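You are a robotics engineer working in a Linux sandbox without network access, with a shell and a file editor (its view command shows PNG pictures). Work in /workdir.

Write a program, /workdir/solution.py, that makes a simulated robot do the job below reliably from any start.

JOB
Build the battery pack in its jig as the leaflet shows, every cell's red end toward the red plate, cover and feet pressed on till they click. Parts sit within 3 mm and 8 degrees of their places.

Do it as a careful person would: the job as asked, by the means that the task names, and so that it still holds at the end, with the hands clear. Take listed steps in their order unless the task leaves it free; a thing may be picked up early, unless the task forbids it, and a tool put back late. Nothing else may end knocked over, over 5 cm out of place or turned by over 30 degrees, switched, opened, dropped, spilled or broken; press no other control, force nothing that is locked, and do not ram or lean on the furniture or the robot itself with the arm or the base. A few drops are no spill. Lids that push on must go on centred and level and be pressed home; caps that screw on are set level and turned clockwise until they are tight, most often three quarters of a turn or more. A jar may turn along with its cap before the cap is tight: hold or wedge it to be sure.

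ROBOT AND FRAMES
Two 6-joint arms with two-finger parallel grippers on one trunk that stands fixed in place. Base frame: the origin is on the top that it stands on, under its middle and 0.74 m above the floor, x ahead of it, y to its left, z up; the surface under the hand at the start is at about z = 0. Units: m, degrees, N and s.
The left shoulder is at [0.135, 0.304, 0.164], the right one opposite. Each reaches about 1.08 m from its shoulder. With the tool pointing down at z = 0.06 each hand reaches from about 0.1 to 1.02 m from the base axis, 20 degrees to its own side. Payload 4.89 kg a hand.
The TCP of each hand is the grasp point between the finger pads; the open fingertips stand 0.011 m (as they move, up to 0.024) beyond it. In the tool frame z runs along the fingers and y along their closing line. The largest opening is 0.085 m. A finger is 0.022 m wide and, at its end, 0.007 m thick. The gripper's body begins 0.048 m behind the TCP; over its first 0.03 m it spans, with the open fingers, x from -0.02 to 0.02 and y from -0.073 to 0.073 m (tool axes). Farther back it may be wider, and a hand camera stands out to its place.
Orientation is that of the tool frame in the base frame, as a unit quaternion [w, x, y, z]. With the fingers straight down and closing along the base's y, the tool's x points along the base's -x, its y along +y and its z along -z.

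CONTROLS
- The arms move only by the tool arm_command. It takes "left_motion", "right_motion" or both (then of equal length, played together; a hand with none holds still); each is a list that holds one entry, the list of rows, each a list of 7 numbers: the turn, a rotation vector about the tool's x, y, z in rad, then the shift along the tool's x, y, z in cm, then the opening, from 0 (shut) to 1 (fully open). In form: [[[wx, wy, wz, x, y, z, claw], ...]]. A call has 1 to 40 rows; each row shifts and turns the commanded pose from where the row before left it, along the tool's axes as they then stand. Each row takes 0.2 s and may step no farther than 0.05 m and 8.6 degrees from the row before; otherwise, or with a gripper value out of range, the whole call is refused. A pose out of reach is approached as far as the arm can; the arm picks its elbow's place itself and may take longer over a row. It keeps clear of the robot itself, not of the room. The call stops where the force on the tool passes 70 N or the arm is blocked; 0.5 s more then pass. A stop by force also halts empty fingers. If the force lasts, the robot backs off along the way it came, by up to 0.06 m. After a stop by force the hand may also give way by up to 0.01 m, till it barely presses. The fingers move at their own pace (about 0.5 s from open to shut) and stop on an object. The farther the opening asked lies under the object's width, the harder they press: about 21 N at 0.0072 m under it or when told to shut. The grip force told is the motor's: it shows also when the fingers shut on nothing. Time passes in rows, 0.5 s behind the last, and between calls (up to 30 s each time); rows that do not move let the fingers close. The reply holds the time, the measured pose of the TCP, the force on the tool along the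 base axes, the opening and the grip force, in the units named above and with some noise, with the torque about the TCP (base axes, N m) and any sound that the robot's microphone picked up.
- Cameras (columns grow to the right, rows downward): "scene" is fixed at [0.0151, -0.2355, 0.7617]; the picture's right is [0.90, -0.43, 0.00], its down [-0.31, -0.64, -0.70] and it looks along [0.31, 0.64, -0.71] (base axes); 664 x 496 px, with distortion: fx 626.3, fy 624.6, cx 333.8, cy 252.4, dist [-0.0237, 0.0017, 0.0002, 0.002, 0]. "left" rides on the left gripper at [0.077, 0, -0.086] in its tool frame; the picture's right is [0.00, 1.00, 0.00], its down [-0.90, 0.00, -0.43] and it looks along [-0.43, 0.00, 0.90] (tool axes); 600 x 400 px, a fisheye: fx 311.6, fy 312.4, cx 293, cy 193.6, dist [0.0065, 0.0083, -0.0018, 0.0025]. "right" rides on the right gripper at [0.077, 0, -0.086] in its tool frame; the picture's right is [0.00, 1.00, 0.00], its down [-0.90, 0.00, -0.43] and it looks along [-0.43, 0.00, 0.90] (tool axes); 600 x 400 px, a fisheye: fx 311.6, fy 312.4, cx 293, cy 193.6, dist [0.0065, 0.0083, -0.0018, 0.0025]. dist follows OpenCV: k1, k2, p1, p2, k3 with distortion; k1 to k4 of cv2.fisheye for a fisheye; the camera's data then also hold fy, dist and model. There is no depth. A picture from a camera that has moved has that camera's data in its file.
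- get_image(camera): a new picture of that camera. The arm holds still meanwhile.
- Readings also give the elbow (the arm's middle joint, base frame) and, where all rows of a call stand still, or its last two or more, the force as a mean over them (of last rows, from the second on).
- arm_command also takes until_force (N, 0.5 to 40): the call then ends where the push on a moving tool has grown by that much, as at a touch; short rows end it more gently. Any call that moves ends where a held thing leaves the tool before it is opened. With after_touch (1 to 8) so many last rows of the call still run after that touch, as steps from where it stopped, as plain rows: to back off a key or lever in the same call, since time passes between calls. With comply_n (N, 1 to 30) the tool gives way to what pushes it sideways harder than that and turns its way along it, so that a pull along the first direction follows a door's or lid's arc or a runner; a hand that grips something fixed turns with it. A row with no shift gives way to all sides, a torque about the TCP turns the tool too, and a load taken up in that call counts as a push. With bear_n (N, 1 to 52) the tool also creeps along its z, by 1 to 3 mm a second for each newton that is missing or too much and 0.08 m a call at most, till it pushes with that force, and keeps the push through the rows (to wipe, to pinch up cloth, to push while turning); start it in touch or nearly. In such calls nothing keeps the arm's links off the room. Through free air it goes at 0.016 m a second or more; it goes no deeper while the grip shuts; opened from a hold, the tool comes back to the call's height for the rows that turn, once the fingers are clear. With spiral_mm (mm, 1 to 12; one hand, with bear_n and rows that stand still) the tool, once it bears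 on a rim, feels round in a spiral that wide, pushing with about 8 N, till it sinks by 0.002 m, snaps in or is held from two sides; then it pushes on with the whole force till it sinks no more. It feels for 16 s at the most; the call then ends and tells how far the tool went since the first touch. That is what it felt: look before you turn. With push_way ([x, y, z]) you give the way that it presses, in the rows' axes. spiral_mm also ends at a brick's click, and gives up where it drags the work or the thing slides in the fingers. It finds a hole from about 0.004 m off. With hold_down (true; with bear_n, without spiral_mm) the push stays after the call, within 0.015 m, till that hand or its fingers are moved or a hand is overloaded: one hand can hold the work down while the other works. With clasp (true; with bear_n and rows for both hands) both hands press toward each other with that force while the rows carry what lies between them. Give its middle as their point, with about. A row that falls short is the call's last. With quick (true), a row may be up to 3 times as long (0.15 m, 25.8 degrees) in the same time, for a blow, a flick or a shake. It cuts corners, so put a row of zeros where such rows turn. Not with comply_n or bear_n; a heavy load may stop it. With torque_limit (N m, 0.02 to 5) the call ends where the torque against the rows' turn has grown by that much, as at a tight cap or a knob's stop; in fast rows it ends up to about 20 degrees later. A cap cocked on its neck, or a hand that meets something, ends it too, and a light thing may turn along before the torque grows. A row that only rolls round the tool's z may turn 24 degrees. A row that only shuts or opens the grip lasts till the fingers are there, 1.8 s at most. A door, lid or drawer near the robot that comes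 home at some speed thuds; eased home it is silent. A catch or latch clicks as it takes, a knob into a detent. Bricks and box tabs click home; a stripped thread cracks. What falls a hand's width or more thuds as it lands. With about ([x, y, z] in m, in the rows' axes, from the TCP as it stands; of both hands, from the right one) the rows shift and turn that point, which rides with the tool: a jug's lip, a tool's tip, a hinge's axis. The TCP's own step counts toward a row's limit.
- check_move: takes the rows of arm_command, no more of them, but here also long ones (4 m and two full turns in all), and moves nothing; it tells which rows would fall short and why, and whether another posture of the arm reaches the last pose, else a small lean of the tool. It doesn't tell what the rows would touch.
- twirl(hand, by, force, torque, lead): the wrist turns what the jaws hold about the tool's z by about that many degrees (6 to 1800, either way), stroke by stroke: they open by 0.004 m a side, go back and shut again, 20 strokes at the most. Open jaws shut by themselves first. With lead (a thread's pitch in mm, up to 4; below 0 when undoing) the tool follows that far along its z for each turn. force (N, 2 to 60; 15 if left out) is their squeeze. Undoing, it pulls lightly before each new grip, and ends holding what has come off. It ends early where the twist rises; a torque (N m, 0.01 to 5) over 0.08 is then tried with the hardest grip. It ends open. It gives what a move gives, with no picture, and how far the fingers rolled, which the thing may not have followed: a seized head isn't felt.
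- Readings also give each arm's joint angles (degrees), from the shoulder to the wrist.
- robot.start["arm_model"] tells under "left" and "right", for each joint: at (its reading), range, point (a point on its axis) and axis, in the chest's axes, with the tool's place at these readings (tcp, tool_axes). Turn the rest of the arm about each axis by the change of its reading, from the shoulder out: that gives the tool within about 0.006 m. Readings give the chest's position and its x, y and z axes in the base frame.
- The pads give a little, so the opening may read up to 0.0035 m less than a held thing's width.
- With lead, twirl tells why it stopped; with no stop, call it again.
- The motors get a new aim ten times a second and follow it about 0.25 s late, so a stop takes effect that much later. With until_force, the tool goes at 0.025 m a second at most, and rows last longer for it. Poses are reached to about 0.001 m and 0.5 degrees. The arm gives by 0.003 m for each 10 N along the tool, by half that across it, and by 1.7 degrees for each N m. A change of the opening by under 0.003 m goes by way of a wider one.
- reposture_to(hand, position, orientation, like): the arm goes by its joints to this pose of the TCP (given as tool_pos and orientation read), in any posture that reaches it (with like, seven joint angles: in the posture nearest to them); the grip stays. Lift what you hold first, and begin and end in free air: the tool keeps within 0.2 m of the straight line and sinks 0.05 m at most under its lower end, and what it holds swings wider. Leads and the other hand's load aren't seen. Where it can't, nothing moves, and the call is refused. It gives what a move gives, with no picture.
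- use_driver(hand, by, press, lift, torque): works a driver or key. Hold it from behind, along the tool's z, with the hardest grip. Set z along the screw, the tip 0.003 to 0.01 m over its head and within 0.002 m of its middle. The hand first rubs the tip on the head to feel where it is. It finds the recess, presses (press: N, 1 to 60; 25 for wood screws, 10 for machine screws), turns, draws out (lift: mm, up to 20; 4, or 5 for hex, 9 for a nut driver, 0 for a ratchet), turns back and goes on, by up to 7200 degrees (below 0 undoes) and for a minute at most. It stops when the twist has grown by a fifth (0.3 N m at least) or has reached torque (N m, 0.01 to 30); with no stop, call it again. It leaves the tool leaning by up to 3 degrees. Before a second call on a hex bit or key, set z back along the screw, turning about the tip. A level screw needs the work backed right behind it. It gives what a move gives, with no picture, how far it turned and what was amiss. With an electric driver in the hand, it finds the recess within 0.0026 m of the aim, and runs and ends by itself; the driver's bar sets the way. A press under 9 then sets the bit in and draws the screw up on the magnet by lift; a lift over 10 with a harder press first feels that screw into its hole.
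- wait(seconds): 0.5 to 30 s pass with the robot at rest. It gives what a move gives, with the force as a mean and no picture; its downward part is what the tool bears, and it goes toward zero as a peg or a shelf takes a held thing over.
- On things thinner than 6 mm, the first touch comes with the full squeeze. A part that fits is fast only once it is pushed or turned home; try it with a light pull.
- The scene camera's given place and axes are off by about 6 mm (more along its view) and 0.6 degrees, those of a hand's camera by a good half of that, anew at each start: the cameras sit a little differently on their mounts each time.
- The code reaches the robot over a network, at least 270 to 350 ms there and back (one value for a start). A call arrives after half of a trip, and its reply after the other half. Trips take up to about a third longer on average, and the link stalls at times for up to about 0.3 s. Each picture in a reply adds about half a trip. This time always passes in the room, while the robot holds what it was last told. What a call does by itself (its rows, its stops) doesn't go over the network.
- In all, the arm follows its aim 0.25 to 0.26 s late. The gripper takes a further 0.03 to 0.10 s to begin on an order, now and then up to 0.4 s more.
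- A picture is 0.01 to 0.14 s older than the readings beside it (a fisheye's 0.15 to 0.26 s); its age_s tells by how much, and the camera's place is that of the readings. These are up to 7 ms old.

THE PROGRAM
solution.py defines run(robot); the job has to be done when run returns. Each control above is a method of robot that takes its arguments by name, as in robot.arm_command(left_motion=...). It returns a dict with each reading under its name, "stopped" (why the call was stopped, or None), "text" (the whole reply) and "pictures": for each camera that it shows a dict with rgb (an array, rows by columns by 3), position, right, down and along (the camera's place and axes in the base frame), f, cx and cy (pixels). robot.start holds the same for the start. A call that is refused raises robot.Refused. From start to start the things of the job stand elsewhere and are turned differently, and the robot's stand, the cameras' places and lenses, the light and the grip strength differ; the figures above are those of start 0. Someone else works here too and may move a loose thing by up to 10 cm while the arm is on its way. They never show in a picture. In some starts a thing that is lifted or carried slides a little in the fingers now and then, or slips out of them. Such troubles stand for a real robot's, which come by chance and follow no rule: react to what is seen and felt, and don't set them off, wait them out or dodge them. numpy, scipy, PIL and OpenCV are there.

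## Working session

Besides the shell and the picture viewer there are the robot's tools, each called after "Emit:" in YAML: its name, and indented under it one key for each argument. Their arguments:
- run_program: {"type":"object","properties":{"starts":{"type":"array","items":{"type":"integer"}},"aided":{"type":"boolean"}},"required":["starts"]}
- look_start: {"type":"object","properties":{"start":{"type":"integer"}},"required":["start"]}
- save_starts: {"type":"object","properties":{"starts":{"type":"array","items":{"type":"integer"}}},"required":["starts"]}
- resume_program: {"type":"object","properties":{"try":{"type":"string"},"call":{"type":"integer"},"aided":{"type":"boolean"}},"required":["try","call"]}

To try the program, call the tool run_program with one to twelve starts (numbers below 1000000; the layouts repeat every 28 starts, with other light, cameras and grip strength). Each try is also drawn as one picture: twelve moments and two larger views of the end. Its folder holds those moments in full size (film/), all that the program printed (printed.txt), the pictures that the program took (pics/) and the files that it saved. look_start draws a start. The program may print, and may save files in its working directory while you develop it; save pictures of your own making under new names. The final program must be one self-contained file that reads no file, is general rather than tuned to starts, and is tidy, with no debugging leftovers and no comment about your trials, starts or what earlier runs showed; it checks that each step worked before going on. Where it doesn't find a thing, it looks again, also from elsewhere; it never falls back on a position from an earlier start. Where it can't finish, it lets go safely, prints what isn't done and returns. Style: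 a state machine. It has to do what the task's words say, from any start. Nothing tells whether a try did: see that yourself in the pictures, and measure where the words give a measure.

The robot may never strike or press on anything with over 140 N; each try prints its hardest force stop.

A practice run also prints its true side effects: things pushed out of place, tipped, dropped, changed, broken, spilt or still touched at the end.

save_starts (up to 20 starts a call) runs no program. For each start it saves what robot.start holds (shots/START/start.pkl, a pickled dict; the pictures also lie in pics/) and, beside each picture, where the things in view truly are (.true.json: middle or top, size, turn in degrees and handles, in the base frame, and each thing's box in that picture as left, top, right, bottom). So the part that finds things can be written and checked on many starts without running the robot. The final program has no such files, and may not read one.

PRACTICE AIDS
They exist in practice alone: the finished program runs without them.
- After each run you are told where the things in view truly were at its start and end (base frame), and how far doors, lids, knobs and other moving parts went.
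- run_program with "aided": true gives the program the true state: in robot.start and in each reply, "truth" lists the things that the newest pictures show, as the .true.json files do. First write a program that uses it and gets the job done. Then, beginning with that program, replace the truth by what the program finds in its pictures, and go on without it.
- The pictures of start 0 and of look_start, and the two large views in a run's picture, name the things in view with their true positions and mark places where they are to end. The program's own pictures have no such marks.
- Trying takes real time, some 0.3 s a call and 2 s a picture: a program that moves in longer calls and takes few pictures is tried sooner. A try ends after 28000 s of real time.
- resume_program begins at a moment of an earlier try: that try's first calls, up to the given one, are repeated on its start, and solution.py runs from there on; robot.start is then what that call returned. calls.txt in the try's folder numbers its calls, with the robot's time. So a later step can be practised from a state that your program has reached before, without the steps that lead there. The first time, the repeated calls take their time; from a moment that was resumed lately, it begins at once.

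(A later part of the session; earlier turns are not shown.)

```bash
cd /workdir; ls; ls dev; wc -l src/*; cat src/a_geometry.py src/b_arm.py
```

```text
dev
pics
runs
shots
solution.py
src
start0
view
base0.py
build.py
cal006.npy
cam0.py
core.py
drops.py
e1.py
fake.py
hook.py
kin0.py
kinbot.py
p1.py
p2.py
p3.py
p4.py
p5.py
p6.py
snap.py
src_v1
sub.py
t1.py
t10.py
t11.py
t12.py
t13.py
t14.py
t2.py
t3.py
t4.py
t5.py
t6.py
t7.py
t8.py
t9.py
u1.py
u2.py
u3.py
u4.py
u4a.txt
u4b.txt
u5.py
v1.py
v2.py
v3.py
v4.py
v5.py
vis.py
w1.py
w2.py
w3.py
w4.py
w5.py
w6.py
w7.py
x.py
y1.py
y2.py
y3.py
y4.py
z1.py
  150 src/a_geometry.py
  215 src/b_arm.py
  233 src/c_vision.py
  303 src/d_parts.py
  239 src/e_planner.py
  127 src/f_bench.py
  443 src/g_job.py
 1710 total
"""Builds the six-cell battery pack in its jig, as the leaflet shows.

Poses are 4 x 4 matrices in metres; the dimensions of parts are written in millimetres.
"""
from dataclasses import dataclass
from enum import Enum, auto
from functools import partial
from itertools import chain, count, islice, product

import cv2
import numpy as np
from scipy.ndimage import gaussian_filter1d
from scipy.optimize import least_squares
from scipy.spatial.transform import Rotation

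MM = 0.001
X, Y, Z = np.eye(3)


class Trouble(Exception):
    """A step did not go as planned."""


# ---------------------------------------------------------------- geometry

def shift(offset):
    offset = np.asarray(offset, float)
    pose = np.tile(np.eye(4), offset.shape[:-1] + (1, 1))
    pose[..., :3, 3] = offset
    return pose


def twist(step):
    """The pose of a shift (first three numbers) and a rotation vector (last three)."""
    step = np.asarray(step, float)
    pose = shift(step[..., :3])
    pose[..., :3, :3] = Rotation.from_rotvec(step[..., 3:]).as_matrix()
    return pose


def untwist(pose):
    return np.concatenate([pose[..., :3, 3], Rotation.from_matrix(pose[..., :3, :3]).as_rotvec()], -1)


def turn(axis, degrees):
    vector = np.radians(np.asarray(degrees, float))[..., None] * axis
    return twist(np.concatenate([0 * vector, vector], -1))


def inverse(pose):
    back = pose.copy()
    back[..., :3, :3] = np.swapaxes(pose[..., :3, :3], -1, -2)
    back[..., :3, 3] = -(pose[..., :3, :3] * pose[..., :3, 3:]).sum(-2)
    return back


def carry(pose, points):
    return np.asarray(points) @ pose[:3, :3].T + pose[:3, 3]


def nudge(pose, step):
    """Shifts a pose and turns it about its own origin, both along the base axes."""
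    return shift(pose[:3, 3]) @ twist(step) @ shift(-pose[:3, 3]) @ pose


def difference(goal, pose):
    """The step that nudges pose onto goal."""
    angles = Rotation.from_matrix(goal[:3, :3] @ pose[:3, :3].T).as_rotvec()
    return np.r_[goal[:3, 3] - pose[:3, 3], angles]


def raised(pose, height):
    return shift(np.asarray(height)[..., None] * Z) @ pose


def norm(vectors):
    return np.linalg.norm(vectors, axis=-1)


def unit(vectors):
    return vectors / (norm(vectors)[..., None] + 1e-12)


def dot(a, b):
    return (a * b).sum(-1)


def capsule_gaps(first, second):
    """Gaps between capsules, each given as (one end, other end, radius)."""
    (a0, a1, ra), (b0, b1, rb) = first, second
    u, v, w = a1 - a0, b1 - b0, a0 - b0
    uu, vv, uv, uw, vw = dot(u, u), dot(v, v), dot(u, v), dot(u, w), dot(v, w)
    s = np.clip((uv * vw - uw * vv) / (uu * vv - uv * uv + 1e-12), 0, 1)
    t = np.clip((uv * s + vw) / vv, 0, 1)
    s = np.clip((uv * t - uw) / uu, 0, 1)
    return norm(w + u * s[..., None] - v * t[..., None]) - ra - rb


class Boxes:
    """A set of oriented boxes; the poses may have leading batch axes."""
    SIGNS = np.array(list(product((-1, 1), repeat=3)))

    def __init__(self, poses, halves):
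        self.poses, self.halves = poses, halves

    @classmethod
    def spanning(cls, *spans):
        """Boxes given as (x from, x to, y from, y to, z from, z to) in millimetres."""
        spans = np.array(spans, float).reshape(-1, 3, 2) * MM
        return cls(shift(spans.mean(-1)), abs(spans[..., 1] - spans[..., 0]) / 2)

    def __add__(self, other):
        return Boxes(np.concatenate([self.poses, other.poses]), np.concatenate([self.halves, other.halves]))

    def at(self, pose):
        return Boxes(pose[..., None, :, :] @ self.poses, self.halves)

    def grown(self, margin):
        return Boxes(self.poses, self.halves + margin)

    def corners(self):
        local = self.SIGNS * self.halves[:, None]
        points = local @ np.swapaxes(self.poses[..., :3, :3], -1, -2) + self.poses[..., None, :3, 3]
        return points.reshape(points.shape[:-3] + (8 * len(self.halves), 3))

    def gap(self, other):
        """A lower bound of the distance to another set; negative where they overlap."""
        relative = inverse(other.poses) @ self.poses[..., None, :, :]
        axes, offset = relative[..., :3, :3], relative[..., :3, 3]
        mine, theirs = self.halves[:, None], other.halves
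        along_theirs = abs(offset) - theirs - (abs(axes) * mine[..., None, :]).sum(-1)
        along_mine = abs((axes * offset[..., None]).sum(-2)) - mine - (abs(axes) * theirs[..., None]).sum(-2)
        return np.maximum(along_theirs.max(-1), along_mine.max(-1)).min((-1, -2))

    def local(self, points):
        return np.einsum('...mi,mij->...mj', points[..., None, :] - self.poses[:, :3, 3], self.poses[:, :3, :3])

    def distance(self, points):
        beyond = abs(self.local(points)) - self.halves
        return (norm(np.maximum(beyond, 0)) + np.minimum(beyond.max(-1), 0)).min(-1)

    def hide(self, eye, points):
        """Which points have a box between them and the eye."""
        start = self.local(eye)
        way = self.local(points) - start + 1e-12
        a, b = (-self.halves - start) / way, (self.halves - start) / way
        enters, leaves = np.minimum(a, b).max(-1), np.maximum(a, b).min(-1)
        return ((0 < enters) & (enters < leaves) & (enters < 1)).any(-1)


# ---------------------------------------------------------------- arms

WIDEST = 0.085
DOWN = turn(Y, 180)
CAMERA = np.array([0.077, 0, -0.086])
CLAW_WIDTHS = ((0, 0.008, 0.0207, 0.0429, 0.0644, 0.0725, WIDEST), (0, 0.1, 0.25, 0.5, 0.75, 0.85, 1))
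PARKED = {'left': (30, -15, 50, 35, 90, 30), 'right': (5, -20, 112, 92, 90, 5)}


def fingertip(opening):
    """How far the fingertips stand beyond the tool's centre point; they swing on an arc."""
    return np.sqrt(0.0575 ** 2 - (opening / 2 - 0.0057) ** 2) - 0.0331


def hand_boxes(opening):
    inner, tip = opening / 2 / MM, fingertip(opening) / MM
    spans = [(-38, 38, -43, 43, -150, -62), (30, 98, -22, 22, -118, -80)]
    for side in (-1, 1):
        spans += [(-11, 11, side * inner, side * (inner + 7.5), tip - 19, tip),
                  (-11, 11, side * inner, side * (inner + 15), tip - 39, tip - 19),
                  (-20, 20, side * inner, side * (inner + 32), -80, tip - 39)]
    return Boxes.spanning(*spans)


class Linkage:
    """Closed-form kinematics of one arm, elbow up. Joints are in degrees and may come in batches."""
    UPPER, FORE, SIDE, WRIST, TOOL = 0.425, 0.392, 0.134, 0.1, 0.242
    MOVING = [0, 1, 3, 4, 5, 6]
    # From the base to the fingers: each link's radius, and the radius that the robot keeps clear.
    RADII = np.array([75, 40, 60, 60, 50, 55, 40, 42, 42, 42, 42, 24, 18, 18, 5, 5, 5, 5]) * MM
    GUARDS = np.array([80, 53, 71, 70, 62, 67, 50, 66, 52, 52, 63, 25, 25, 25, 10, 10, 10, 10]) * MM
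    SHOULDER, FOREARM, HAND, FINGERS = 3, 6, 10, 12
    OWN_PAIRS = np.array([(a, b) for a in range(7, 18) for b in range(7 if a > 10 else 5 if a > 7 else 4)]).T

    def __init__(self, start, side):
        model = start['arm_model'][side]
        self.base = np.array(start['chest position']) + model['point'][0]
        self.sign = -1 if side == 'left' else 1
        self.low, self.high = np.array(model['range'])[self.MOVING].T

    def plane(self, azimuth):
        """The arm's outward direction and the normal of the plane that it folds in."""
        c, s = np.cos(azimuth), np.sin(azimuth)
        return np.stack([c, s, 0 * c], -1), self.sign * np.stack([-s, c, 0 * c], -1)

    def skeleton(self, joints):
        """The plane's normal, the elbow, the three wrist points and the tool's pose."""
        a = np.radians(np.moveaxis(np.asarray(joints, float), -1, 0))
        out, normal = self.plane(self.sign * a[0])
        a = a[..., None]

        def leaning(angle):
            return out * np.sin(angle) + Z * np.cos(angle)

        fold = np.pi / 2 + a[1] + a[2] - a[3]
        elbow = self.base + leaning(a[1]) * self.UPPER
        first = elbow + leaning(a[1] + a[2]) * self.FORE
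        second = first + normal * self.SIDE
        third = second + leaning(fold) * self.WRIST
        z = leaning(fold + np.pi / 2) * np.sin(a[4]) + normal * np.cos(a[4])
        x = -leaning(fold) * np.cos(a[5]) - np.cross(z, leaning(fold)) * np.sin(self.sign * a[5])
        tool = shift(third + z * self.TOOL)
        tool[..., :3, :3] = np.stack([x, np.cross(z, x), z], -1)
        return normal, elbow, first, second, third, tool

    def tool(self, joints):
        return self.skeleton(joints)[-1]

    def joints(self, tool):
        """Not a number where the pose is out of reach."""
        x, z = tool[..., :3, 0], tool[..., :3, 2]
        third = tool[..., :3, 3] - z * self.TOOL - self.base
        with np.errstate(invalid='ignore'):
            azimuth = np.arctan2(third[..., 1], third[..., 0]) - self.sign * np.arcsin(self.SIDE / norm(third[..., :2]))
            out, normal = self.plane(azimuth)
            fold = np.arctan2(dot(z, out), z[..., 2]) % (2 * np.pi) - np.pi / 2
            wrist = out * np.sin(fold)[..., None] + Z * np.cos(fold)[..., None]
            second = third - wrist * self.WRIST
            far, up = dot(second, out), second[..., 2]
            bend = np.arccos((far ** 2 + up ** 2 - self.UPPER ** 2 - self.FORE ** 2) / (2 * self.UPPER * self.FORE))
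        lift = np.arctan2(far, up) - np.arctan2(self.FORE * np.sin(bend), self.UPPER + self.FORE * np.cos(bend))
        roll = np.arctan2(-dot(x, np.cross(z, wrist)), -dot(x, wrist))
        return np.degrees(np.stack([self.sign * azimuth, lift, bend, np.pi / 2 + lift + bend - fold,
                                    np.arccos(np.clip(dot(z, normal), -1, 1)), self.sign * roll], -1))

    def links(self, joints, opening):
        """The two ends of each link's capsule."""
        n, elbow, first, second, third, tool = self.skeleton(joints)
        base, wrist, z = self.base + 0 * n, unit(third - second), tool[..., :3, 2]
        half, tip = opening / 2, fingertip(opening)
        ends = [(base - Z * 0.16, base - Z * 0.15), (base - (0.048, 0.011, 0.109), base + (0.048, 0.011, -0.109)),
                (base - Z * 0.1, base + Z * 0.02), (base + n * 0.038, base + n * 0.158),
                (base + n * 0.138, elbow + n * 0.138), (elbow + n * 0.027, elbow + n * 0.147),
                (elbow + n * 0.007, first + n * 0.007), (first - n * 0.013, first + n * 0.127),
                (second - wrist * 0.01, second + wrist * 0.11), (third - z * 0.02, third + z * 0.06)]
        hand = [((0, 0, -0.16), (0, 0, -0.085)), ((0.04, 0, -0.1), (0.08, 0, -0.095))]
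        hand += [((0, s * 0.045, -0.075), (0, s * (half + 0.014), tip - 0.05)) for s in (-1, 1)]
        hand += [((x, s * (half + 0.004), tip - 0.04), (x, s * (half + 0.004), tip - 0.004))
                 for s in (-1, 1) for x in (-0.007, 0.007)]
        ends += [tuple(tool[..., :3, :] @ np.r_[point, 1] for point in pair) for pair in hand]
        return np.stack([a for a, _ in ends], -2), np.stack([b for _, b in ends], -2)

    def travel_left(self, joints):
        """The room left to the joints' ends and to a stretched or folded wrist or elbow, as a length."""
        spare = np.minimum(joints - self.low, self.high - joints).min(-1)
        spare = np.minimum(spare, np.minimum(joints[..., 2] - 12, 60 - abs(joints[..., 4] - 90)))
        return np.nan_to_num(spare, nan=-1000) * 0.003


class Link:
    """The line to the robot; keeps the newest readings and the clicks heard."""

    def __init__(self, robot):
        self.robot, self.readings, self.clicks = robot, robot.start, 0

    def call(self, control, **arguments):
        try:
            reply = getattr(self.robot, control)(**arguments)
        except self.robot.Refused as refusal:
            raise Trouble(f'{control} was refused: {refusal}')
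        if 'left_tool_pos' in reply:
            self.readings = reply
            self.clicks += any(sound in reply['text'].partition('heard:')[2] for sound in ('snap', 'click'))
        return reply


class Arm:
    """One arm with its gripper and camera."""

    def __init__(self, link, side):
        self.link, self.side = link, side
        self.linkage = Linkage(link.readings, side)
        self.camera = Camera(link.readings['pictures'][side])
        self.aim = self.pose
        self.opening = min(self.width, WIDEST)
        self.load = None
        self.first_picture = Picture(link.readings['pictures'][side], self.camera, hand_boxes(self.width).at(self.pose))

    def reading(self, name):
        return np.array(self.link.readings[f'{self.side}_{name}'], float)

    @property
    def pose(self):
        pose = shift(self.reading('tool_pos'))
        pose[:3, :3] = Rotation.from_quat(np.roll(self.reading('orientation'), -1)).as_matrix()
        return self.camera.stand @ pose

    @property
    def joints(self):
        return self.reading('joint angles')[Linkage.MOVING]

    @property
    def width(self):
        return float(self.reading('gripper_width'))

    def rows(self, poses):
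        poses = np.array([self.aim, *poses])
        steps = untwist(inverse(poses[:-1]) @ poses[1:])
        claw = np.full((len(steps), 1), np.interp(self.opening, *CLAW_WIDTHS))
        return np.hstack([steps[:, 3:], steps[:, :3] * 100, claw]).tolist()

    def play(self, poses, rest=0, free=True, **options):
        """Runs the tool through the poses. Returns why it was stopped, if it was."""
        poses = list(poses) + [poses[-1]] * rest
        for first in range(0, len(poses), 40):
            batch = poses[first:first + 40]
            reply = self.link.call('arm_command', **{f'{self.side}_motion': [self.rows(batch)]}, **options)
            error = difference(self.pose, batch[-1])
            if reply['stopped'] or norm(error[:3]) > 0.012:
                self.aim = self.pose
                return reply['stopped'] or 'the arm fell short'
            self.aim = nudge(batch[-1], error * (0.3 if free and rest else 0))
        return None

    def line(self, goal, step):
        way = difference(goal, self.aim)
        rows = int(np.ceil(max(norm(way[:3]) / step, norm(way[3:]) / np.radians(6), 0.1)))
        return [nudge(self.aim, way * (i + 1) / rows) for i in range(rows)]

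    def follow(self, poses, rest=2):
        stopped = self.play(poses, rest)
        if stopped:
            raise Trouble(f'the {self.side} arm was stopped: {stopped}')

    def slide(self, goal, step=0.02, rest=2):
        self.follow(self.line(goal, step), rest)

    def feel(self, goal, force, step):
        """Moves in a straight line until the push has grown by force. Tells whether it has."""
        return self.play(self.line(goal, step), free=False, until_force=force) is not None

    def settle(self, goal, frame, slack):
        """Corrects the pose until its error lies within the slack along and about the frame's axes."""
        scatter = np.random.default_rng(0).normal(size=(14, 6)) * np.r_[[0.15 * MM] * 3, [0.001] * 3]
        for attempt, dither in enumerate(scatter):
            error = np.linalg.solve(looseness(frame, slack[:3], slack[3:]), difference(goal, self.pose))
            if abs(error).max() < 1 + attempt / 12:
                return
            self.slide(nudge(goal, dither), rest=1)

    def set_opening(self, opening):
        self.opening = float(np.clip(opening, 0, WIDEST))
        self.play([self.aim], rest=2, free=False)

    def reaches(self, poses):
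        """Asks the robot itself whether it would follow the poses."""
        some = np.unique(np.linspace(0, len(poses) - 1, 40).round().astype(int))
        reply = self.link.call('check_move', **{f'{self.side}_motion': [self.rows(np.array(poses)[some])]})
        return 'fall short' not in reply['text']

    def picture(self):
        data = self.link.call('get_image', camera=self.side)['pictures'][self.side]
        return Picture(data, self.camera, hand_boxes(self.width).at(self.pose))
```

```bash
cd /workdir; cat src/c_vision.py
```

```text
# ---------------------------------------------------------------- pictures

# Log ratios of red and of blue to green, relative to the bench.
HUES = {'red': (1.05, -0.08), 'orange': (0.6, -0.6), 'yellow': (0.23, -1.04), 'green': (-0.35, -0.32),
        'teal': (-0.71, -0.11), 'blue': (-0.27, 0.55)}
# The mix of red, green and blue that steps up by about one at the edge of each colour.
MIXES = {'red': (1.6, -1.6, 0), 'yellow': (0.6, 0.6, -1.2), 'green': (-4, 8, -4), 'teal': (-2, 2, 0),
         'blue': (-1.3, -1, 2.3), 'white': (0.7, 0.7, 0.7), 'black': (-0.6, -0.6, -0.6)}


class Camera:
    """What is learnt about a camera: its colour of the bench, how it sits on its mount, and the
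    correction (stand) that makes the readings of its arm agree with those of the other."""

    def __init__(self, data):
        self.grey = np.median(data['rgb'].reshape(-1, 3), 0).astype(np.float32) + 4
        self.mount, self.stand = np.eye(4), np.eye(4)


class Picture:
    """A fisheye picture with its camera's pose; blind is what stands in the way."""

    def __init__(self, data, camera, blind):
        self.data, self.camera, self.blind = data, camera, blind
        self.rgb = data['rgb'].astype(np.float32) + 4
        u, _, vt = np.linalg.svd(np.column_stack([data['right'], data['down'], data['along']]))
        self.given = shift(data['position'])
        self.given[:3, :3] = u @ vt

    @property
    def pose(self):
        return self.camera.stand @ self.given @ self.camera.mount

    @property
    def eye(self):
        return self.pose[:3, 3]

    def pixel_size(self, point):
        return norm(point - self.eye) / self.data['f']

    def pixels(self, points):
        local, lens = carry(inverse(self.pose), points), self.data
        radius = norm(local[..., :2]) + 1e-12
        angle = np.arctan2(radius, local[..., 2])
        scale = angle * np.polyval([*lens['dist'][::-1], 1], angle ** 2) / radius
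        return local[..., :2] * scale[..., None] * (lens['f'], lens['fy']) + (lens['cx'], lens['cy'])

    def frames(self, points):
        size = np.array(self.rgb.shape[1::-1])
        pixels = self.pixels(points)
        return ((pixels > 3) & (pixels < size - 4)).all(-1) & (norm(pixels - size / 2) < 0.56 * size[0])

    def shows(self, points):
        return self.frames(points) & ~self.blind.grown(1.5 * MM).hide(self.eye, points)

    def colours(self, points):
        """The colours at a table (rows by columns) of points."""
        pixels = self.pixels(points).astype(np.float32)
        rgb = cv2.remap(self.rgb, pixels, None, cv2.INTER_CUBIC, borderMode=cv2.BORDER_REPLICATE)
        return rgb.clip(1) / self.camera.grey

    def worth(self, points):
        """How much the picture tells about each of a table of points: more from near, nothing where hidden."""
        few = points[::6, ::6]
        worth = self.shows(few) * (0.2 / norm(few - self.eye)) ** 4
        return cv2.resize(cv2.erode(np.float32(worth), None), points.shape[1::-1])


def likeness(rgb, colour):
    """From 0 to 1, how much the colours look like the named one."""
    light = rgb.mean(-1)
    ratios = np.log(rgb[..., ::2] / rgb[..., 1:2])
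    if colour in HUES:
        hue = np.array(HUES[colour])
        strength = ratios @ hue / dot(hue, hue)
        astray = np.arccos(np.clip(unit(ratios) @ unit(hue), -1, 1))
        return np.clip(strength / 0.8, 0, 1) * np.clip(2 - astray / 0.3, 0, 1) * (light > 0.15)
    plain = np.clip(2 - norm(ratios) / 0.22, 0, 1)
    return plain * np.clip((light - 1.0) / 0.45 if colour == 'white' else (0.8 - light) / 0.4, 0, 1)


def bareness(rgb):
    """From 0 to 1, how much the colours look like the bare bench."""
    light, ratios = rgb.mean(-1), np.log(rgb[..., ::2] / rgb[..., 1:2])
    return np.clip(2 - norm(ratios) / 0.05, 0, 1) * (0.6 < light) * (light < 1.3)


def mosaic(pictures, points, measure):
    """A measure of the colours at a table of points, averaged over the pictures, and their summed worth."""
    total, worths = 0, 1e-6
    for picture in pictures:
        worth = picture.worth(points)
        total, worths = total + worth * measure(picture.colours(points)), worths + worth
    return np.float32(total / worths), worths


def sheet(frame, x_span, y_span, height, step):
    """A table of points on a level plane of the frame."""
    x, y = np.meshgrid(np.arange(*x_span, step), np.arange(*y_span, step), indexing='ij')
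    return carry(frame, np.stack([x, y, np.full_like(x, height)], -1))


class Patch:
    """A piece of a part that has one colour: a box, an upright disc or a sleeve round the part's y.
    A window is the opposite: an opening in that colour, on whichever broad face is in sight."""

    def __init__(self, colour, span, shape='box'):
        self.colour, self.shape, self.box = colour, shape, Boxes.spanning(span)
        self.centre, self.half = self.box.poses[0, :3, 3], self.box.halves[0]
        self.mix = np.array(MIXES[colour]) * (-1 if shape == 'window' else 1)

    def likeness(self, rgb):
        return 1 - likeness(rgb, self.colour) if self.shape == 'window' else likeness(rgb, self.colour)

    def border(self, eye):
        """The corners, in order, of the patch as seen from a point of the part's frame."""
        sight = unit(eye - self.centre)
        if self.shape == 'sleeve':
            angles = np.arctan2(sight[2], sight[0]) + np.linspace(-1.5, 1.5, 13)
            ring = [(np.cos(a), end, np.sin(a)) for end in (-1, 1) for a in angles[::end]]
            return self.centre + ring * self.half
        shape = Boxes.SIGNS
        if self.shape == 'window':
            shape = shape[4:] if sight[0] > 0 else shape[:4]
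        if self.shape == 'disc':
            shape = np.array([(np.cos(a), np.sin(a), end) for end in (-1, 1) for a in np.arange(0, 6.2, 0.196)])
        rays = self.centre + shape * self.half - eye
        flat = rays @ np.linalg.svd(sight[None])[2][1:].T / (rays @ sight)[:, None]
        return eye + rays[cv2.convexHull(np.float32(flat * 1000), returnPoints=False)[:, 0]]

    def outline(self, pose, eye):
        """Points along the border, and the outward direction at each."""
        ring = carry(pose, self.border(carry(inverse(pose), eye)))
        points, outward = [], []
        for a, b in zip(ring, np.roll(ring, -1, 0)):
            normal = np.cross(a - eye, b - eye)
            steps = int(np.clip(round(norm(normal) / norm(a - eye) / (1.2 * MM)), 1, 24))
            points += [a + (b - a) * (i + 1) / (steps + 1) for i in range(steps)]
            outward += [unit(normal) * np.sign(normal @ (a - ring.mean(0)))] * steps
        return np.array(points), np.array(outward)


def edge_profiles(kind, pose, picture, offsets, blind):
    """For each outline point of the part: how it moves with the pose, how strong an edge lies at each
    offset across the outline (none where it is out of sight), and whether it is in sight."""
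    blur = 0.7 * picture.pixel_size(pose[:3, 3]) / (offsets[1] - offsets[0])
    patches = kind.figure(pose, picture.eye)
    for patch in patches:
        points, outward = patch.outline(pose, picture.eye)
        for other in patches:
            if other is not patch and (other.colour, other.shape) == (patch.colour, patch.shape):
                free = ~other.box.at(pose).hide(picture.eye, 2 * (points + outward * MM) - picture.eye)
                points, outward = points[free], outward[free]
        if not len(points):
            continue
        seen = picture.shows(points - outward * MM) & picture.shows(points + outward * MM)
        if blind is not None:
            seen &= ~blind.hide(picture.eye, points - outward * 0.5 * MM)
        profile = picture.colours(points[:, None] + outward[:, None] * offsets[:, None]) @ patch.mix
        drop = -gaussian_filter1d(profile, blur, order=1, mode='nearest') * blur * 4.5
        strengths = np.clip(drop / np.maximum(drop.max(1, keepdims=True), 0.45), 0, 1) * seen[:, None]
        yield np.hstack([outward, np.cross(points - pose[:3, 3], outward)]), strengths, seen


@dataclass
class Match:
    """A fitted pose, the share of the outline that is in sight, and the share of that which was found."""
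    pose: np.ndarray
    seen: float
    found: float


def fit(kind, start, pictures, spread, blind=None):
    """Moves the part's model onto the edges in the pictures.

    The columns of spread are the ways that the part may be off, one standard deviation each.
    """
    pose, total = start, np.zeros(spread.shape[1])
    pixel = min(picture.pixel_size(pose[:3, 3]) for picture in pictures)
    slack = 2 * np.hypot(norm(spread[:3]).max(), norm(spread[3:]).max() * kind.half.max())
    random = np.random.default_rng(0)
    for coarse in (True, False, False):
        reach = 4 * pixel + coarse * min(slack, 0.015)
        offsets = np.arange(-reach, reach, pixel / 4)
        profiles = [profile for picture in pictures for profile in edge_profiles(kind, pose, picture, offsets, blind)]
        motions, strengths, seen = map(np.concatenate, zip(*profiles))
        if seen.sum() < 10:
            return Match(start, 0, 0)
        motions, strengths, step = motions[seen] @ spread, strengths[seen], 0 * total
        if coarse:
            scatter = np.eye(len(step))
            for blur in (10, 7, 5, 4, 3, 2):
                trials = random.multivariate_normal(step, scatter, 500)
                blurred = gaussian_filter1d(strengths, blur) * (1 + blur / 4)
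                worth = strength_at(blurred, offsets, trials @ motions.T).mean(-1) - 0.003 * dot(trials, trials)
                best = trials[np.argsort(-worth)[:40]]
                step, scatter = best[:10].mean(0), np.cov(best.T) + 1e-3 * np.eye(len(step))
        for _ in range(6):
            expected = motions @ step
            near = strengths * np.exp(-((offsets - expected[:, None]) / (2.5 * pixel)) ** 2)
            peaks = np.clip(near - 0.7 * near.max(1, keepdims=True), 0, None) * strengths + 1e-9
            edges = peaks @ offsets / peaks.sum(1)
            weights = near.max(1) ** 2 / (1 + ((edges - expected) / pixel) ** 2) / pixel ** 2
            step = np.linalg.solve(motions.T * weights @ motions + np.eye(len(step)),
                                   motions.T * weights @ edges - total)
        total = total + step
        pose = nudge(start, spread @ total)
    return Match(pose, seen.mean(), strength_at(strengths, offsets, motions @ step).mean())


def tint(kind, pose, picture):
    """From 0 to 1, how well the part's first two patches have their colours, just inside their borders."""
    shares = []
    for patch in kind.figure(pose, picture.eye)[:2]:
        points, outward = patch.outline(pose, picture.eye)
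        inset = min(0.8 * patch.half[patch.half > 0].min(), 3 * MM)
        points = points - outward * inset
        if inset > MM:
            shares += list(patch.likeness(picture.colours(points[None]))[0, picture.shows(points)])
    return np.mean(shares) if shares else 0.0


def strength_at(strengths, offsets, where):
    index = np.rint((where - offsets[0]) / (offsets[1] - offsets[0])).astype(int)
    return strengths[np.arange(len(strengths)), index.clip(0, len(offsets) - 1)]


def looseness(frame, millimetres, degrees):
    """The spread of a pose along and about the axes of a frame."""
    spread = np.kron(np.eye(2), frame[:3, :3]) * np.r_[np.array(millimetres) * MM, np.radians(degrees)]
    return spread[:, norm(spread.T) > 0]
```

```bash
cd /workdir; cat src/d_parts.py
```

```text
# ---------------------------------------------------------------- the kit
# The jig's frame lies on the bench under the middle of the shell: x toward the channel at the back,
# y toward the black plate. A part's frame lies in its middle, with y along it and z up.

UPRIGHT, ON_SIDE = turn(Y, (0,)), turn(Y, (90, -90))
ALONG, ACROSS = (0, 180), (90, 270)
LEANS = tuple(range(-40, 41, 5))
STEEP_LEANS = tuple(range(-50, 51, 10))


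@dataclass(eq=False)
class Pinch:
    """A family of grasps. The fingers close along the part's y turned by an azimuth and lean about that line.

    They come from above or, for a part that has fallen flat, from a side. They reach down by depth and open
    by gap on either hand; offsets shift them along their width, and corner shifts them as they lean.
    """
    azimuths: tuple
    width: float
    depth: float
    leans: tuple = LEANS
    gap: float = 5
    offsets: tuple = (0,)
    corner: float = 0
    cost: float = 0
    flat: bool = False

    @property
    def opening(self):
        return (self.width + 2 * self.gap) * MM

    def grips(self, half):
        """The tool's poses in the part's frame, and a cost for each."""
        azimuth, lean, offset = np.array(list(product(self.azimuths, self.leans, self.offsets)), float).T
        sides, top, rise = (ON_SIDE, half[0], 11 - self.corner) if self.flat else (UPRIGHT, half[2], 4)
        height = top - (self.depth - rise * abs(np.sin(np.radians(lean)))) * MM
        aside = -self.corner * MM * np.clip(lean / 20, -1, 1)
        tips = shift(height[:, None] * Z + offset[:, None] * MM * turn(Z, azimuth % 180)[:, :3, 0])
        tips = tips @ turn(Z, azimuth) @ turn(Y, lean) @ shift(aside[:, None] * X)
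        tools = np.concatenate(sides[:, None] @ tips @ DOWN @ shift(-fingertip(self.width * MM) * Z))
        return tools, np.tile(self.cost + (lean / 20) ** 2 + abs(offset) / 10, len(sides))


@dataclass(eq=False)
class Kind:
    """A sort of part. It shows patches from above and flank from its side, and is spotted by the first of them.

    It stands so high over the bench as delivered, and may be let go from so high over its seat (drop).
    slack is the error that its seat forgives, in millimetres along and degrees about its axes.
    Where its outline is the same upside down, its colour changes only at the telltale points.
    It is pressed at the first of its thumbs and, if need be, at the others.
    """
    name: str
    size: tuple
    patches: list
    pinches: list
    symmetries: np.ndarray
    stands: float
    drop: float
    slack: tuple
    flank: list = ()
    telltale: list = ()
    knobs: tuple = ()
    thumbs: tuple = ((0, 0, 1), (0, -0.55, 1), (0, 0.55, 1))
    snaps: bool = False
    least_score: float = 0.5

    def __post_init__(self):
        self.half = np.array(self.size) * MM / 2
        self.box = Boxes.spanning(np.outer(self.size, (-0.5, 0.5)).ravel(), *self.knobs)
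        self.swing = np.clip(200 / self.size[1], 1.2, 4)
        self.sliding = looseness(np.eye(4), (1.5, 1.5, 0), (0, 0, self.swing))
        self.rests = np.concatenate([UPRIGHT, ON_SIDE[:0 if not self.flank else 1 if len(self.symmetries) > 1 else 2]])

    def figure(self, pose, eye):
        sight = abs(carry(inverse(pose), eye))
        return self.flank if self.flank and sight[0] > 1.2 * sight[2] else self.patches

    def underside(self, pose):
        """The height of the part's lowest corner."""
        return self.box.at(pose).corners()[..., 2].min(-1)


def plate(colour):
    frame = [(-1.95, 1.95, -20, 20, 3, 8.3), (-1.95, 1.95, -20, -17.3, -7, 8.3), (-1.95, 1.95, 17.3, 20, -7, 8.3)]
    return Kind(f'{colour} plate', (5.3, 40, 18.5), [Patch(colour, span) for span in frame],
                [Pinch(ACROSS, 5.3, 9, gap=6, offsets=(0, -5, 5)), Pinch(ALONG, 40, 8, gap=3.5, cost=4),
                 Pinch(ALONG, 40, 13, gap=3, offsets=(-6, 6), cost=8),
                 Pinch(ALONG, 40, 5, STEEP_LEANS, 4, flat=True),
                 Pinch(ACROSS, 18.5, 5, STEEP_LEANS, 3.5, (0, -8, 8, -14, 14), cost=2, flat=True)],
                turn(Z, ALONG), stands=4, drop=8, slack=(0.5, 0.5, 1, 1, 1, 0.7),
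                flank=[Patch(colour, (-1.9, 1.9, -17.3, 17.3, -5.3, 2), 'window'),
                       Patch(colour, (-1.6, 1.6, -20, 20, -9.1, 9))])


PLATES = {colour: plate(colour) for colour in ('black', 'red', 'yellow', 'blue')}
FUSE = Kind('fuse', (4.2, 24, 17.6), [Patch('white', (-2.05, 2.05, -12.05, 12.05, 8.5, 8.5))],
            [Pinch(ACROSS, 4.2, 8.5, gap=6), Pinch(ACROSS, 4.2, 6, gap=6, cost=3),
             Pinch(ALONG, 24, 4, STEEP_LEANS, 4, (0, -11, 11), flat=True),
             Pinch(ACROSS, 17.6, 4, STEEP_LEANS, 3.5, (0, -8, 8), cost=2, flat=True)],
            turn(Z, ALONG), stands=4, drop=9, slack=(0.5, 0.6, 1, 1, 1, 1), least_score=0.6,
            flank=[Patch('white', (-1.8, 1.8, -12, 12, -8.7, 8.7))],
            telltale=list(product((-2, 2), (-10.5, -9, -8, 8, 9, 10.5), (-7, -5.5, -4, -2.5))))
BOARD = Kind('board', (4, 130, 16.5),
             [Patch('white', (-2.15, 2.15, 19.7, 49.6, 14, 14)), Patch('green', (-0.6, 0.6, -65, 65, -4, 8.25))],
             [Pinch(ACROSS, 4, 8.5, gap=6, offsets=(-16, -22)),
              Pinch(ACROSS, 16.5, 4, LEANS[::2], 4, (6, -4, -20, -48), flat=True)],
             UPRIGHT, stands=4, drop=9, slack=(0.5, 0.5, 1, 0.6, 1, 0.3), knobs=((-2.2, 2.2, 19.7, 49.6, 8, 15),),
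             thumbs=((0, -0.3, 1), (0, -0.75, 1), (0, 0.53, 1.8)),
             flank=[Patch('white', (-2, 2, 19.7, 49.6, 8.3, 14.2)), Patch('green', (-0.6, 0.6, -65, 65, -8.2, 8.2))])
CELL = Kind('cell', (18.4, 65, 18.4),
            [Patch('teal', (-8.9, 8.9, -22.1, 32.6, -8.9, 8.9), 'sleeve'),
             Patch('red', (-8.9, 8.9, -31.4, -22.1, -8.9, 8.9), 'sleeve')],
            [Pinch(ALONG, 65, 7, LEANS[2:-2], corner=4),
             *(Pinch(ACROSS, 18.4, depth, LEANS[2:-2], 3, (0, -10, 10, -20, 20), cost=20 - depth) for depth in (12, 7))],
            turn(Y, range(-30, 31, 10)), stands=4, drop=12, slack=(0.8, 0.25, 1, 1, 2, 0.7))
COVER = Kind('cover', (59, 236, 13.6),
             [Patch('white', (-23.3, 11, -75.3, 55, 6.2, 6.2)), Patch('black', (18.35, 24.35, 53.8, 85.8, 6.2, 6.2)),
              Patch('white', (15.25, 27.45, 50.65, 88.95, 6.2, 6.2))],
             [Pinch(ACROSS, 59, 10, LEANS[3:-3], gap, (0, -15, 15, -30, 30), cost=6 - gap) for gap in (6, 2.5)],
             UPRIGHT, stands=0, drop=0, slack=(0.5, 0.5, 1, 0.5, 1, 0.25), snaps=True)
FOOT = Kind('foot', (13, 13, 11), [Patch('black', (-6.35, 6.35, -6.35, 6.35, -5.5, 3.6), 'disc')],
            [Pinch(tuple(range(0, 360, 20)), 13, 6.5, LEANS[::2], corner=7),
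             Pinch(ALONG, 13, 12.5, STEEP_LEANS, 4, corner=5, flat=True)],
            turn(Z, range(0, 360, 40)), stands=0, drop=1, slack=(0.5, 0.5, 1, 2, 2, 5), snaps=True,
            flank=[Patch('black', (-6.3, 6.3, -6.3, 6.3, -5.2, 5.2), 'disc')],
            telltale=list(product((0,), (-5.9, -5.4, 5.4, 5.9), (4.4, 4.9))), thumbs=((0, 0, 1),))

FLOOR, LEDGE, LIP = 8.5, 16.3, 21
ROWS, BAYS = (7.3, -14.3), (72.8, 0, -72.8)
MARKS = [(np.array([row, bay + along, FLOOR]) * MM, along < 0) for row in ROWS for bay in BAYS for along in (-25.4, 25.4)]
JIG_PLATE = Boxes.spanning((-41, 41, -133, 133, 0, 9))
SHELL = JIG_PLATE + Boxes.spanning((-36, 36, -125, 125, 0, 12), (-29.5, 29.5, -118, 118, 0, LEDGE),
                                   (-26.3, -24, -115, 115, 0, LIP), (24, 26.3, -115, 115, 0, LIP),
                                   (-26.3, 26.3, -115, -112.5, 0, LIP), (-26.3, 26.3, 112.5, 115, 0, LIP),
                                   (-4.5, -2.5, -106, 106, 0, 17.5), (17, 18.7, -113, 113, 0, 18.5))
# Round the jig: the bench's top, the stretch of it that is searched, and the wall with the leaflet.
TOP = Boxes.spanning((-900, 900, -900, 900, -100, -1))
BENCH = (-0.2, 0.35), (-0.24, 0.328)
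ROOM = (Boxes.spanning((-900, 900, 331, 600, -100, 1500))
        + Boxes.spanning((0, 100, -900, 272, 0, 283)).at(shift([0.288, 0, 0]) @ turn(Y, 19.3)))


@dataclass(eq=False)
class Part:
    kind: Kind
    pose: np.ndarray
    fallen: bool = False

    @property
    def box(self):
        return self.kind.box.at(self.pose)

    def apart(self, other):
        return norm(self.pose[:3, 3] - other.pose[:3, 3])


@dataclass(eq=False)
class Seat:
    """Where a part belongs, in the jig's frame; rim is the height at which it begins to be guided."""
    name: str
    kind: Kind
    pose: np.ndarray
    rim: float
    part: Part = None
    presses: int = 0


def seats():
    """The places in the leaflet's order."""
    def seat(name, kind, x, y, rim, yaw=0, floor=FLOOR):
        return Seat(name, kind, shift([x * MM, y * MM, floor * MM + kind.half[2]]) @ turn(Z, yaw), rim * MM)

    slots = {'black': 109.2, 'red': -109.2, 'yellow': -36.4, 'blue': 36.4}
    places = [seat(f'{colour} plate', PLATES[colour], -3.5, y, LIP, yaw=90) for colour, y in slots.items()]
    places += [seat('board', BOARD, 21.3, 34.45, LIP), seat('fuse', FUSE, 21.3, -68.65, LIP)]
    places += [seat(f'{name} cell {i + 1}', CELL, row, bay, 27)
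               for name, row in zip(('back', 'front'), ROWS) for i, bay in enumerate(BAYS)]
    places += [seat('cover', COVER, 0, 0, 32, floor=LEDGE)]
    top = LEDGE + COVER.size[2]
    return places + [seat(f'foot {i + 1}', FOOT, -7.65, y, top + 3, floor=top) for i, y in enumerate((98, -98))]


# ---------------------------------------------------------------- finding things


def spot_jig(picture):
    """The jig's rough pose in a wide picture, and how well the picture agrees."""
    step, reach = 2 * MM, 0.14
    x, y = abs(sheet(np.eye(4), (-reach, reach + 1e-6), (-reach, reach + 1e-6), 0, step)[..., :2] / MM).transpose(2, 0, 1)
    shell = (x < 30) & (y < 118)
    brackets = (x < 36) & (y < 125) & (x > 14) & (y > 102) & ~shell
    plate = (x < 41) & (y < 133) & ~shell & ~brackets
    points = sheet(np.eye(4), (-0.1, 0.8), (-0.5, 1.0), 0.012, step)
    rgb, shown = picture.colours(points), picture.frames(points)
    orange, black = (np.float32(likeness(rgb, colour) * shown) for colour in ('orange', 'black'))
    best = (0.0, np.eye(4))
    for yaw in range(-90, 90, 2):
        spin = cv2.getRotationMatrix2D(((len(x) - 1) / 2,) * 2, yaw, 1)
        corners, body = (cv2.warpAffine(np.float32(mask), spin, x.shape)
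                         for mask in (brackets / brackets.sum(), shell / shell.sum() - plate / plate.sum()))
        score = np.sqrt(cv2.filter2D(orange, -1, corners).clip(0) * cv2.filter2D(black, -1, body).clip(0))
        place = points[np.unravel_index(score.argmax(), score.shape)] * (1, 1, 0)
        best = max(best, (float(score.max()), shift(place) @ turn(Z, yaw)), key=lambda found: found[0])
    return best[1], best[0]


def find_marks(picture, jig, reach):
    """The plus and minus marks on the shell's floor: (mark, pixel) for each that is clearly seen."""
    step, found = 0.2 * MM, []
    x, y = abs(np.mgrid[-30:31, -30:31] * step)
    minus = (x < MM) & (y < 4.5 * MM)
    for mark, is_plus in MARKS:
        centre = carry(jig, mark)
        slant = carry(inverse(jig), picture.eye) - mark
        behind_rib = slant[1] * (1 if is_plus else -1) < -0.5 * slant[2]
        if behind_rib or not picture.shows(carry(jig, mark + Boxes.SIGNS * (5 * MM, 5 * MM, 0))).all():
            continue
        extent = (30 + round(reach / step)) * step
        points = sheet(jig @ shift(mark), (-extent, extent + 1e-6), (-extent, extent + 1e-6), 0, step)
        paint = np.float32(picture.colours(points) @ ((1, -0.5, -0.5) if is_plus else (0, 0.5, 0.5)))
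        shape = cv2.GaussianBlur(np.float32(minus | minus.T if is_plus else minus), (0, 0),
                                 0.7 * picture.pixel_size(centre) / step)
        match = cv2.matchTemplate(paint, shape, cv2.TM_CCOEFF_NORMED)
        i, j = np.unravel_index(match.argmax(), match.shape)
        if match[i, j] > 0.8 and 0 < min(i, j) and max(i, j) < len(match) - 1:
            fine = [(a - c) / (2 * (a - 2 * b + c)) for a, b, c in (match[i - 1:i + 2, j], match[i, j - 1:j + 2])]
            found.append((mark, picture.pixels(points[i + 30, j + 30] + jig[:3, :2] @ fine * step)))
    return found


def adjust(jig, pictures, reach, cameras=()):
    """Fits the jig's pose, and the mounts of the given cameras, to the marks in the pictures.

    Returns the pose, the number of marks found and their median miss in pixels.
    """
    sightings = [(picture, *map(np.array, zip(*marks))) for picture in pictures
                 if (marks := find_marks(picture, jig, reach))]
    if not sightings:
        return jig, 0, np.inf
    mounts = [camera.mount for camera in cameras]
    scale = np.r_[[reach] * 2, 0.02, np.tile([4 * MM] * 3 + [0.008] * 3, len(cameras))]

    def placed(guess):
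        guess = guess * scale
        for camera, mount, step in zip(cameras, mounts, guess[3:].reshape(-1, 6)):
            camera.mount = mount @ twist(step)
        return nudge(jig, [guess[0], guess[1], 0, 0, 0, guess[2]])

    def misses(guess):
        pose = placed(guess)
        return np.concatenate([(picture.pixels(carry(pose, marks)) - pixels).ravel()
                               for picture, marks, pixels in sightings] + [0.2 * guess])

    best = least_squares(misses, 0 * scale, loss='soft_l1', f_scale=0.3).x
    errors = misses(best)[:-len(best)]
    return placed(best), len(errors) // 2, float(np.median(abs(errors)))


def spot(kind, rest, supports, pictures, jig, taken, most):
    """Rough poses, the likeliest first, of a part that lies as rest on a support of one of the heights.

    Places within the boxes that are taken are passed over.
    """
    key = kind.figure(rest, Z)[0]
    half = (abs(rest[:3, :3]) @ key.half)[:2]
    step = np.clip(half.min() / 2, MM, 2.5 * MM)
    reach = int(norm(half) / step) + 4
    around = np.mgrid[-reach:reach + 1, -reach:reach + 1].transpose(1, 2, 0) * step
    yaws, stencils = np.arange(0, 180, 2 * kind.swing), []
    for spin in turn(Z, yaws):
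        beyond = (abs(around @ spin[:2, :2]) - half).max(-1) / step
        inside, ring = np.clip(0.5 - beyond, 0, 1), np.clip(1.5 - abs(beyond - 1.5), 0, 1)
        stencils.append(np.float32(inside / inside.sum() - ring / ring.sum()))
    found = []
    for support in supports:
        height = support * MM - kind.underside(rest) + carry(rest, key.centre)[2]
        points = sheet(jig, *BENCH, height, step)
        shares, worth = mosaic(pictures, points, key.likeness)
        scores = np.array([cv2.filter2D(shares, -1, stencil) for stencil in stencils])
        best = scores.max(0) * (cv2.blur(np.float32(worth > 0.05), stencils[0].shape) > 0.85)
        for i, j in np.argwhere((best == cv2.dilate(best, np.ones((7, 7)))) & (best > 0.15)):
            if taken.distance(points[i, j]) > -MM:
                found.append((best[i, j], points[i, j], yaws[scores[:, i, j].argmax()]))
    places = []
    for _, point, yaw in sorted(found, key=lambda peak: -peak[0]):
        if len(places) < most and all(norm((point - other)[:2]) > 7 * MM for other, _ in places):
            places.append((point, yaw))
    level = shift(-jig[:3, 3]) @ jig
    return [shift(point) @ level @ turn(Z, yaw + about) @ rest @ shift(-key.centre)
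            for point, yaw in places for about in (ALONG if half.max() > 1.5 * half.min() else (0, 45, 90, 135))]


def right_way_up(kind, pose, pictures):
    """The pose of a part on its side, or that pose end for end, whichever its telltale points speak for."""
    def change(way):
        points = carry(way, np.array([*kind.telltale, (0, 0, 0)]) * MM)
        lights = np.log([picture.colours(points[None])[0].mean(-1) for picture in pictures])
        return abs(lights - np.median(lights, 1, keepdims=True)).mean()

    return max(pose, pose @ turn(X, 180), key=change)
```

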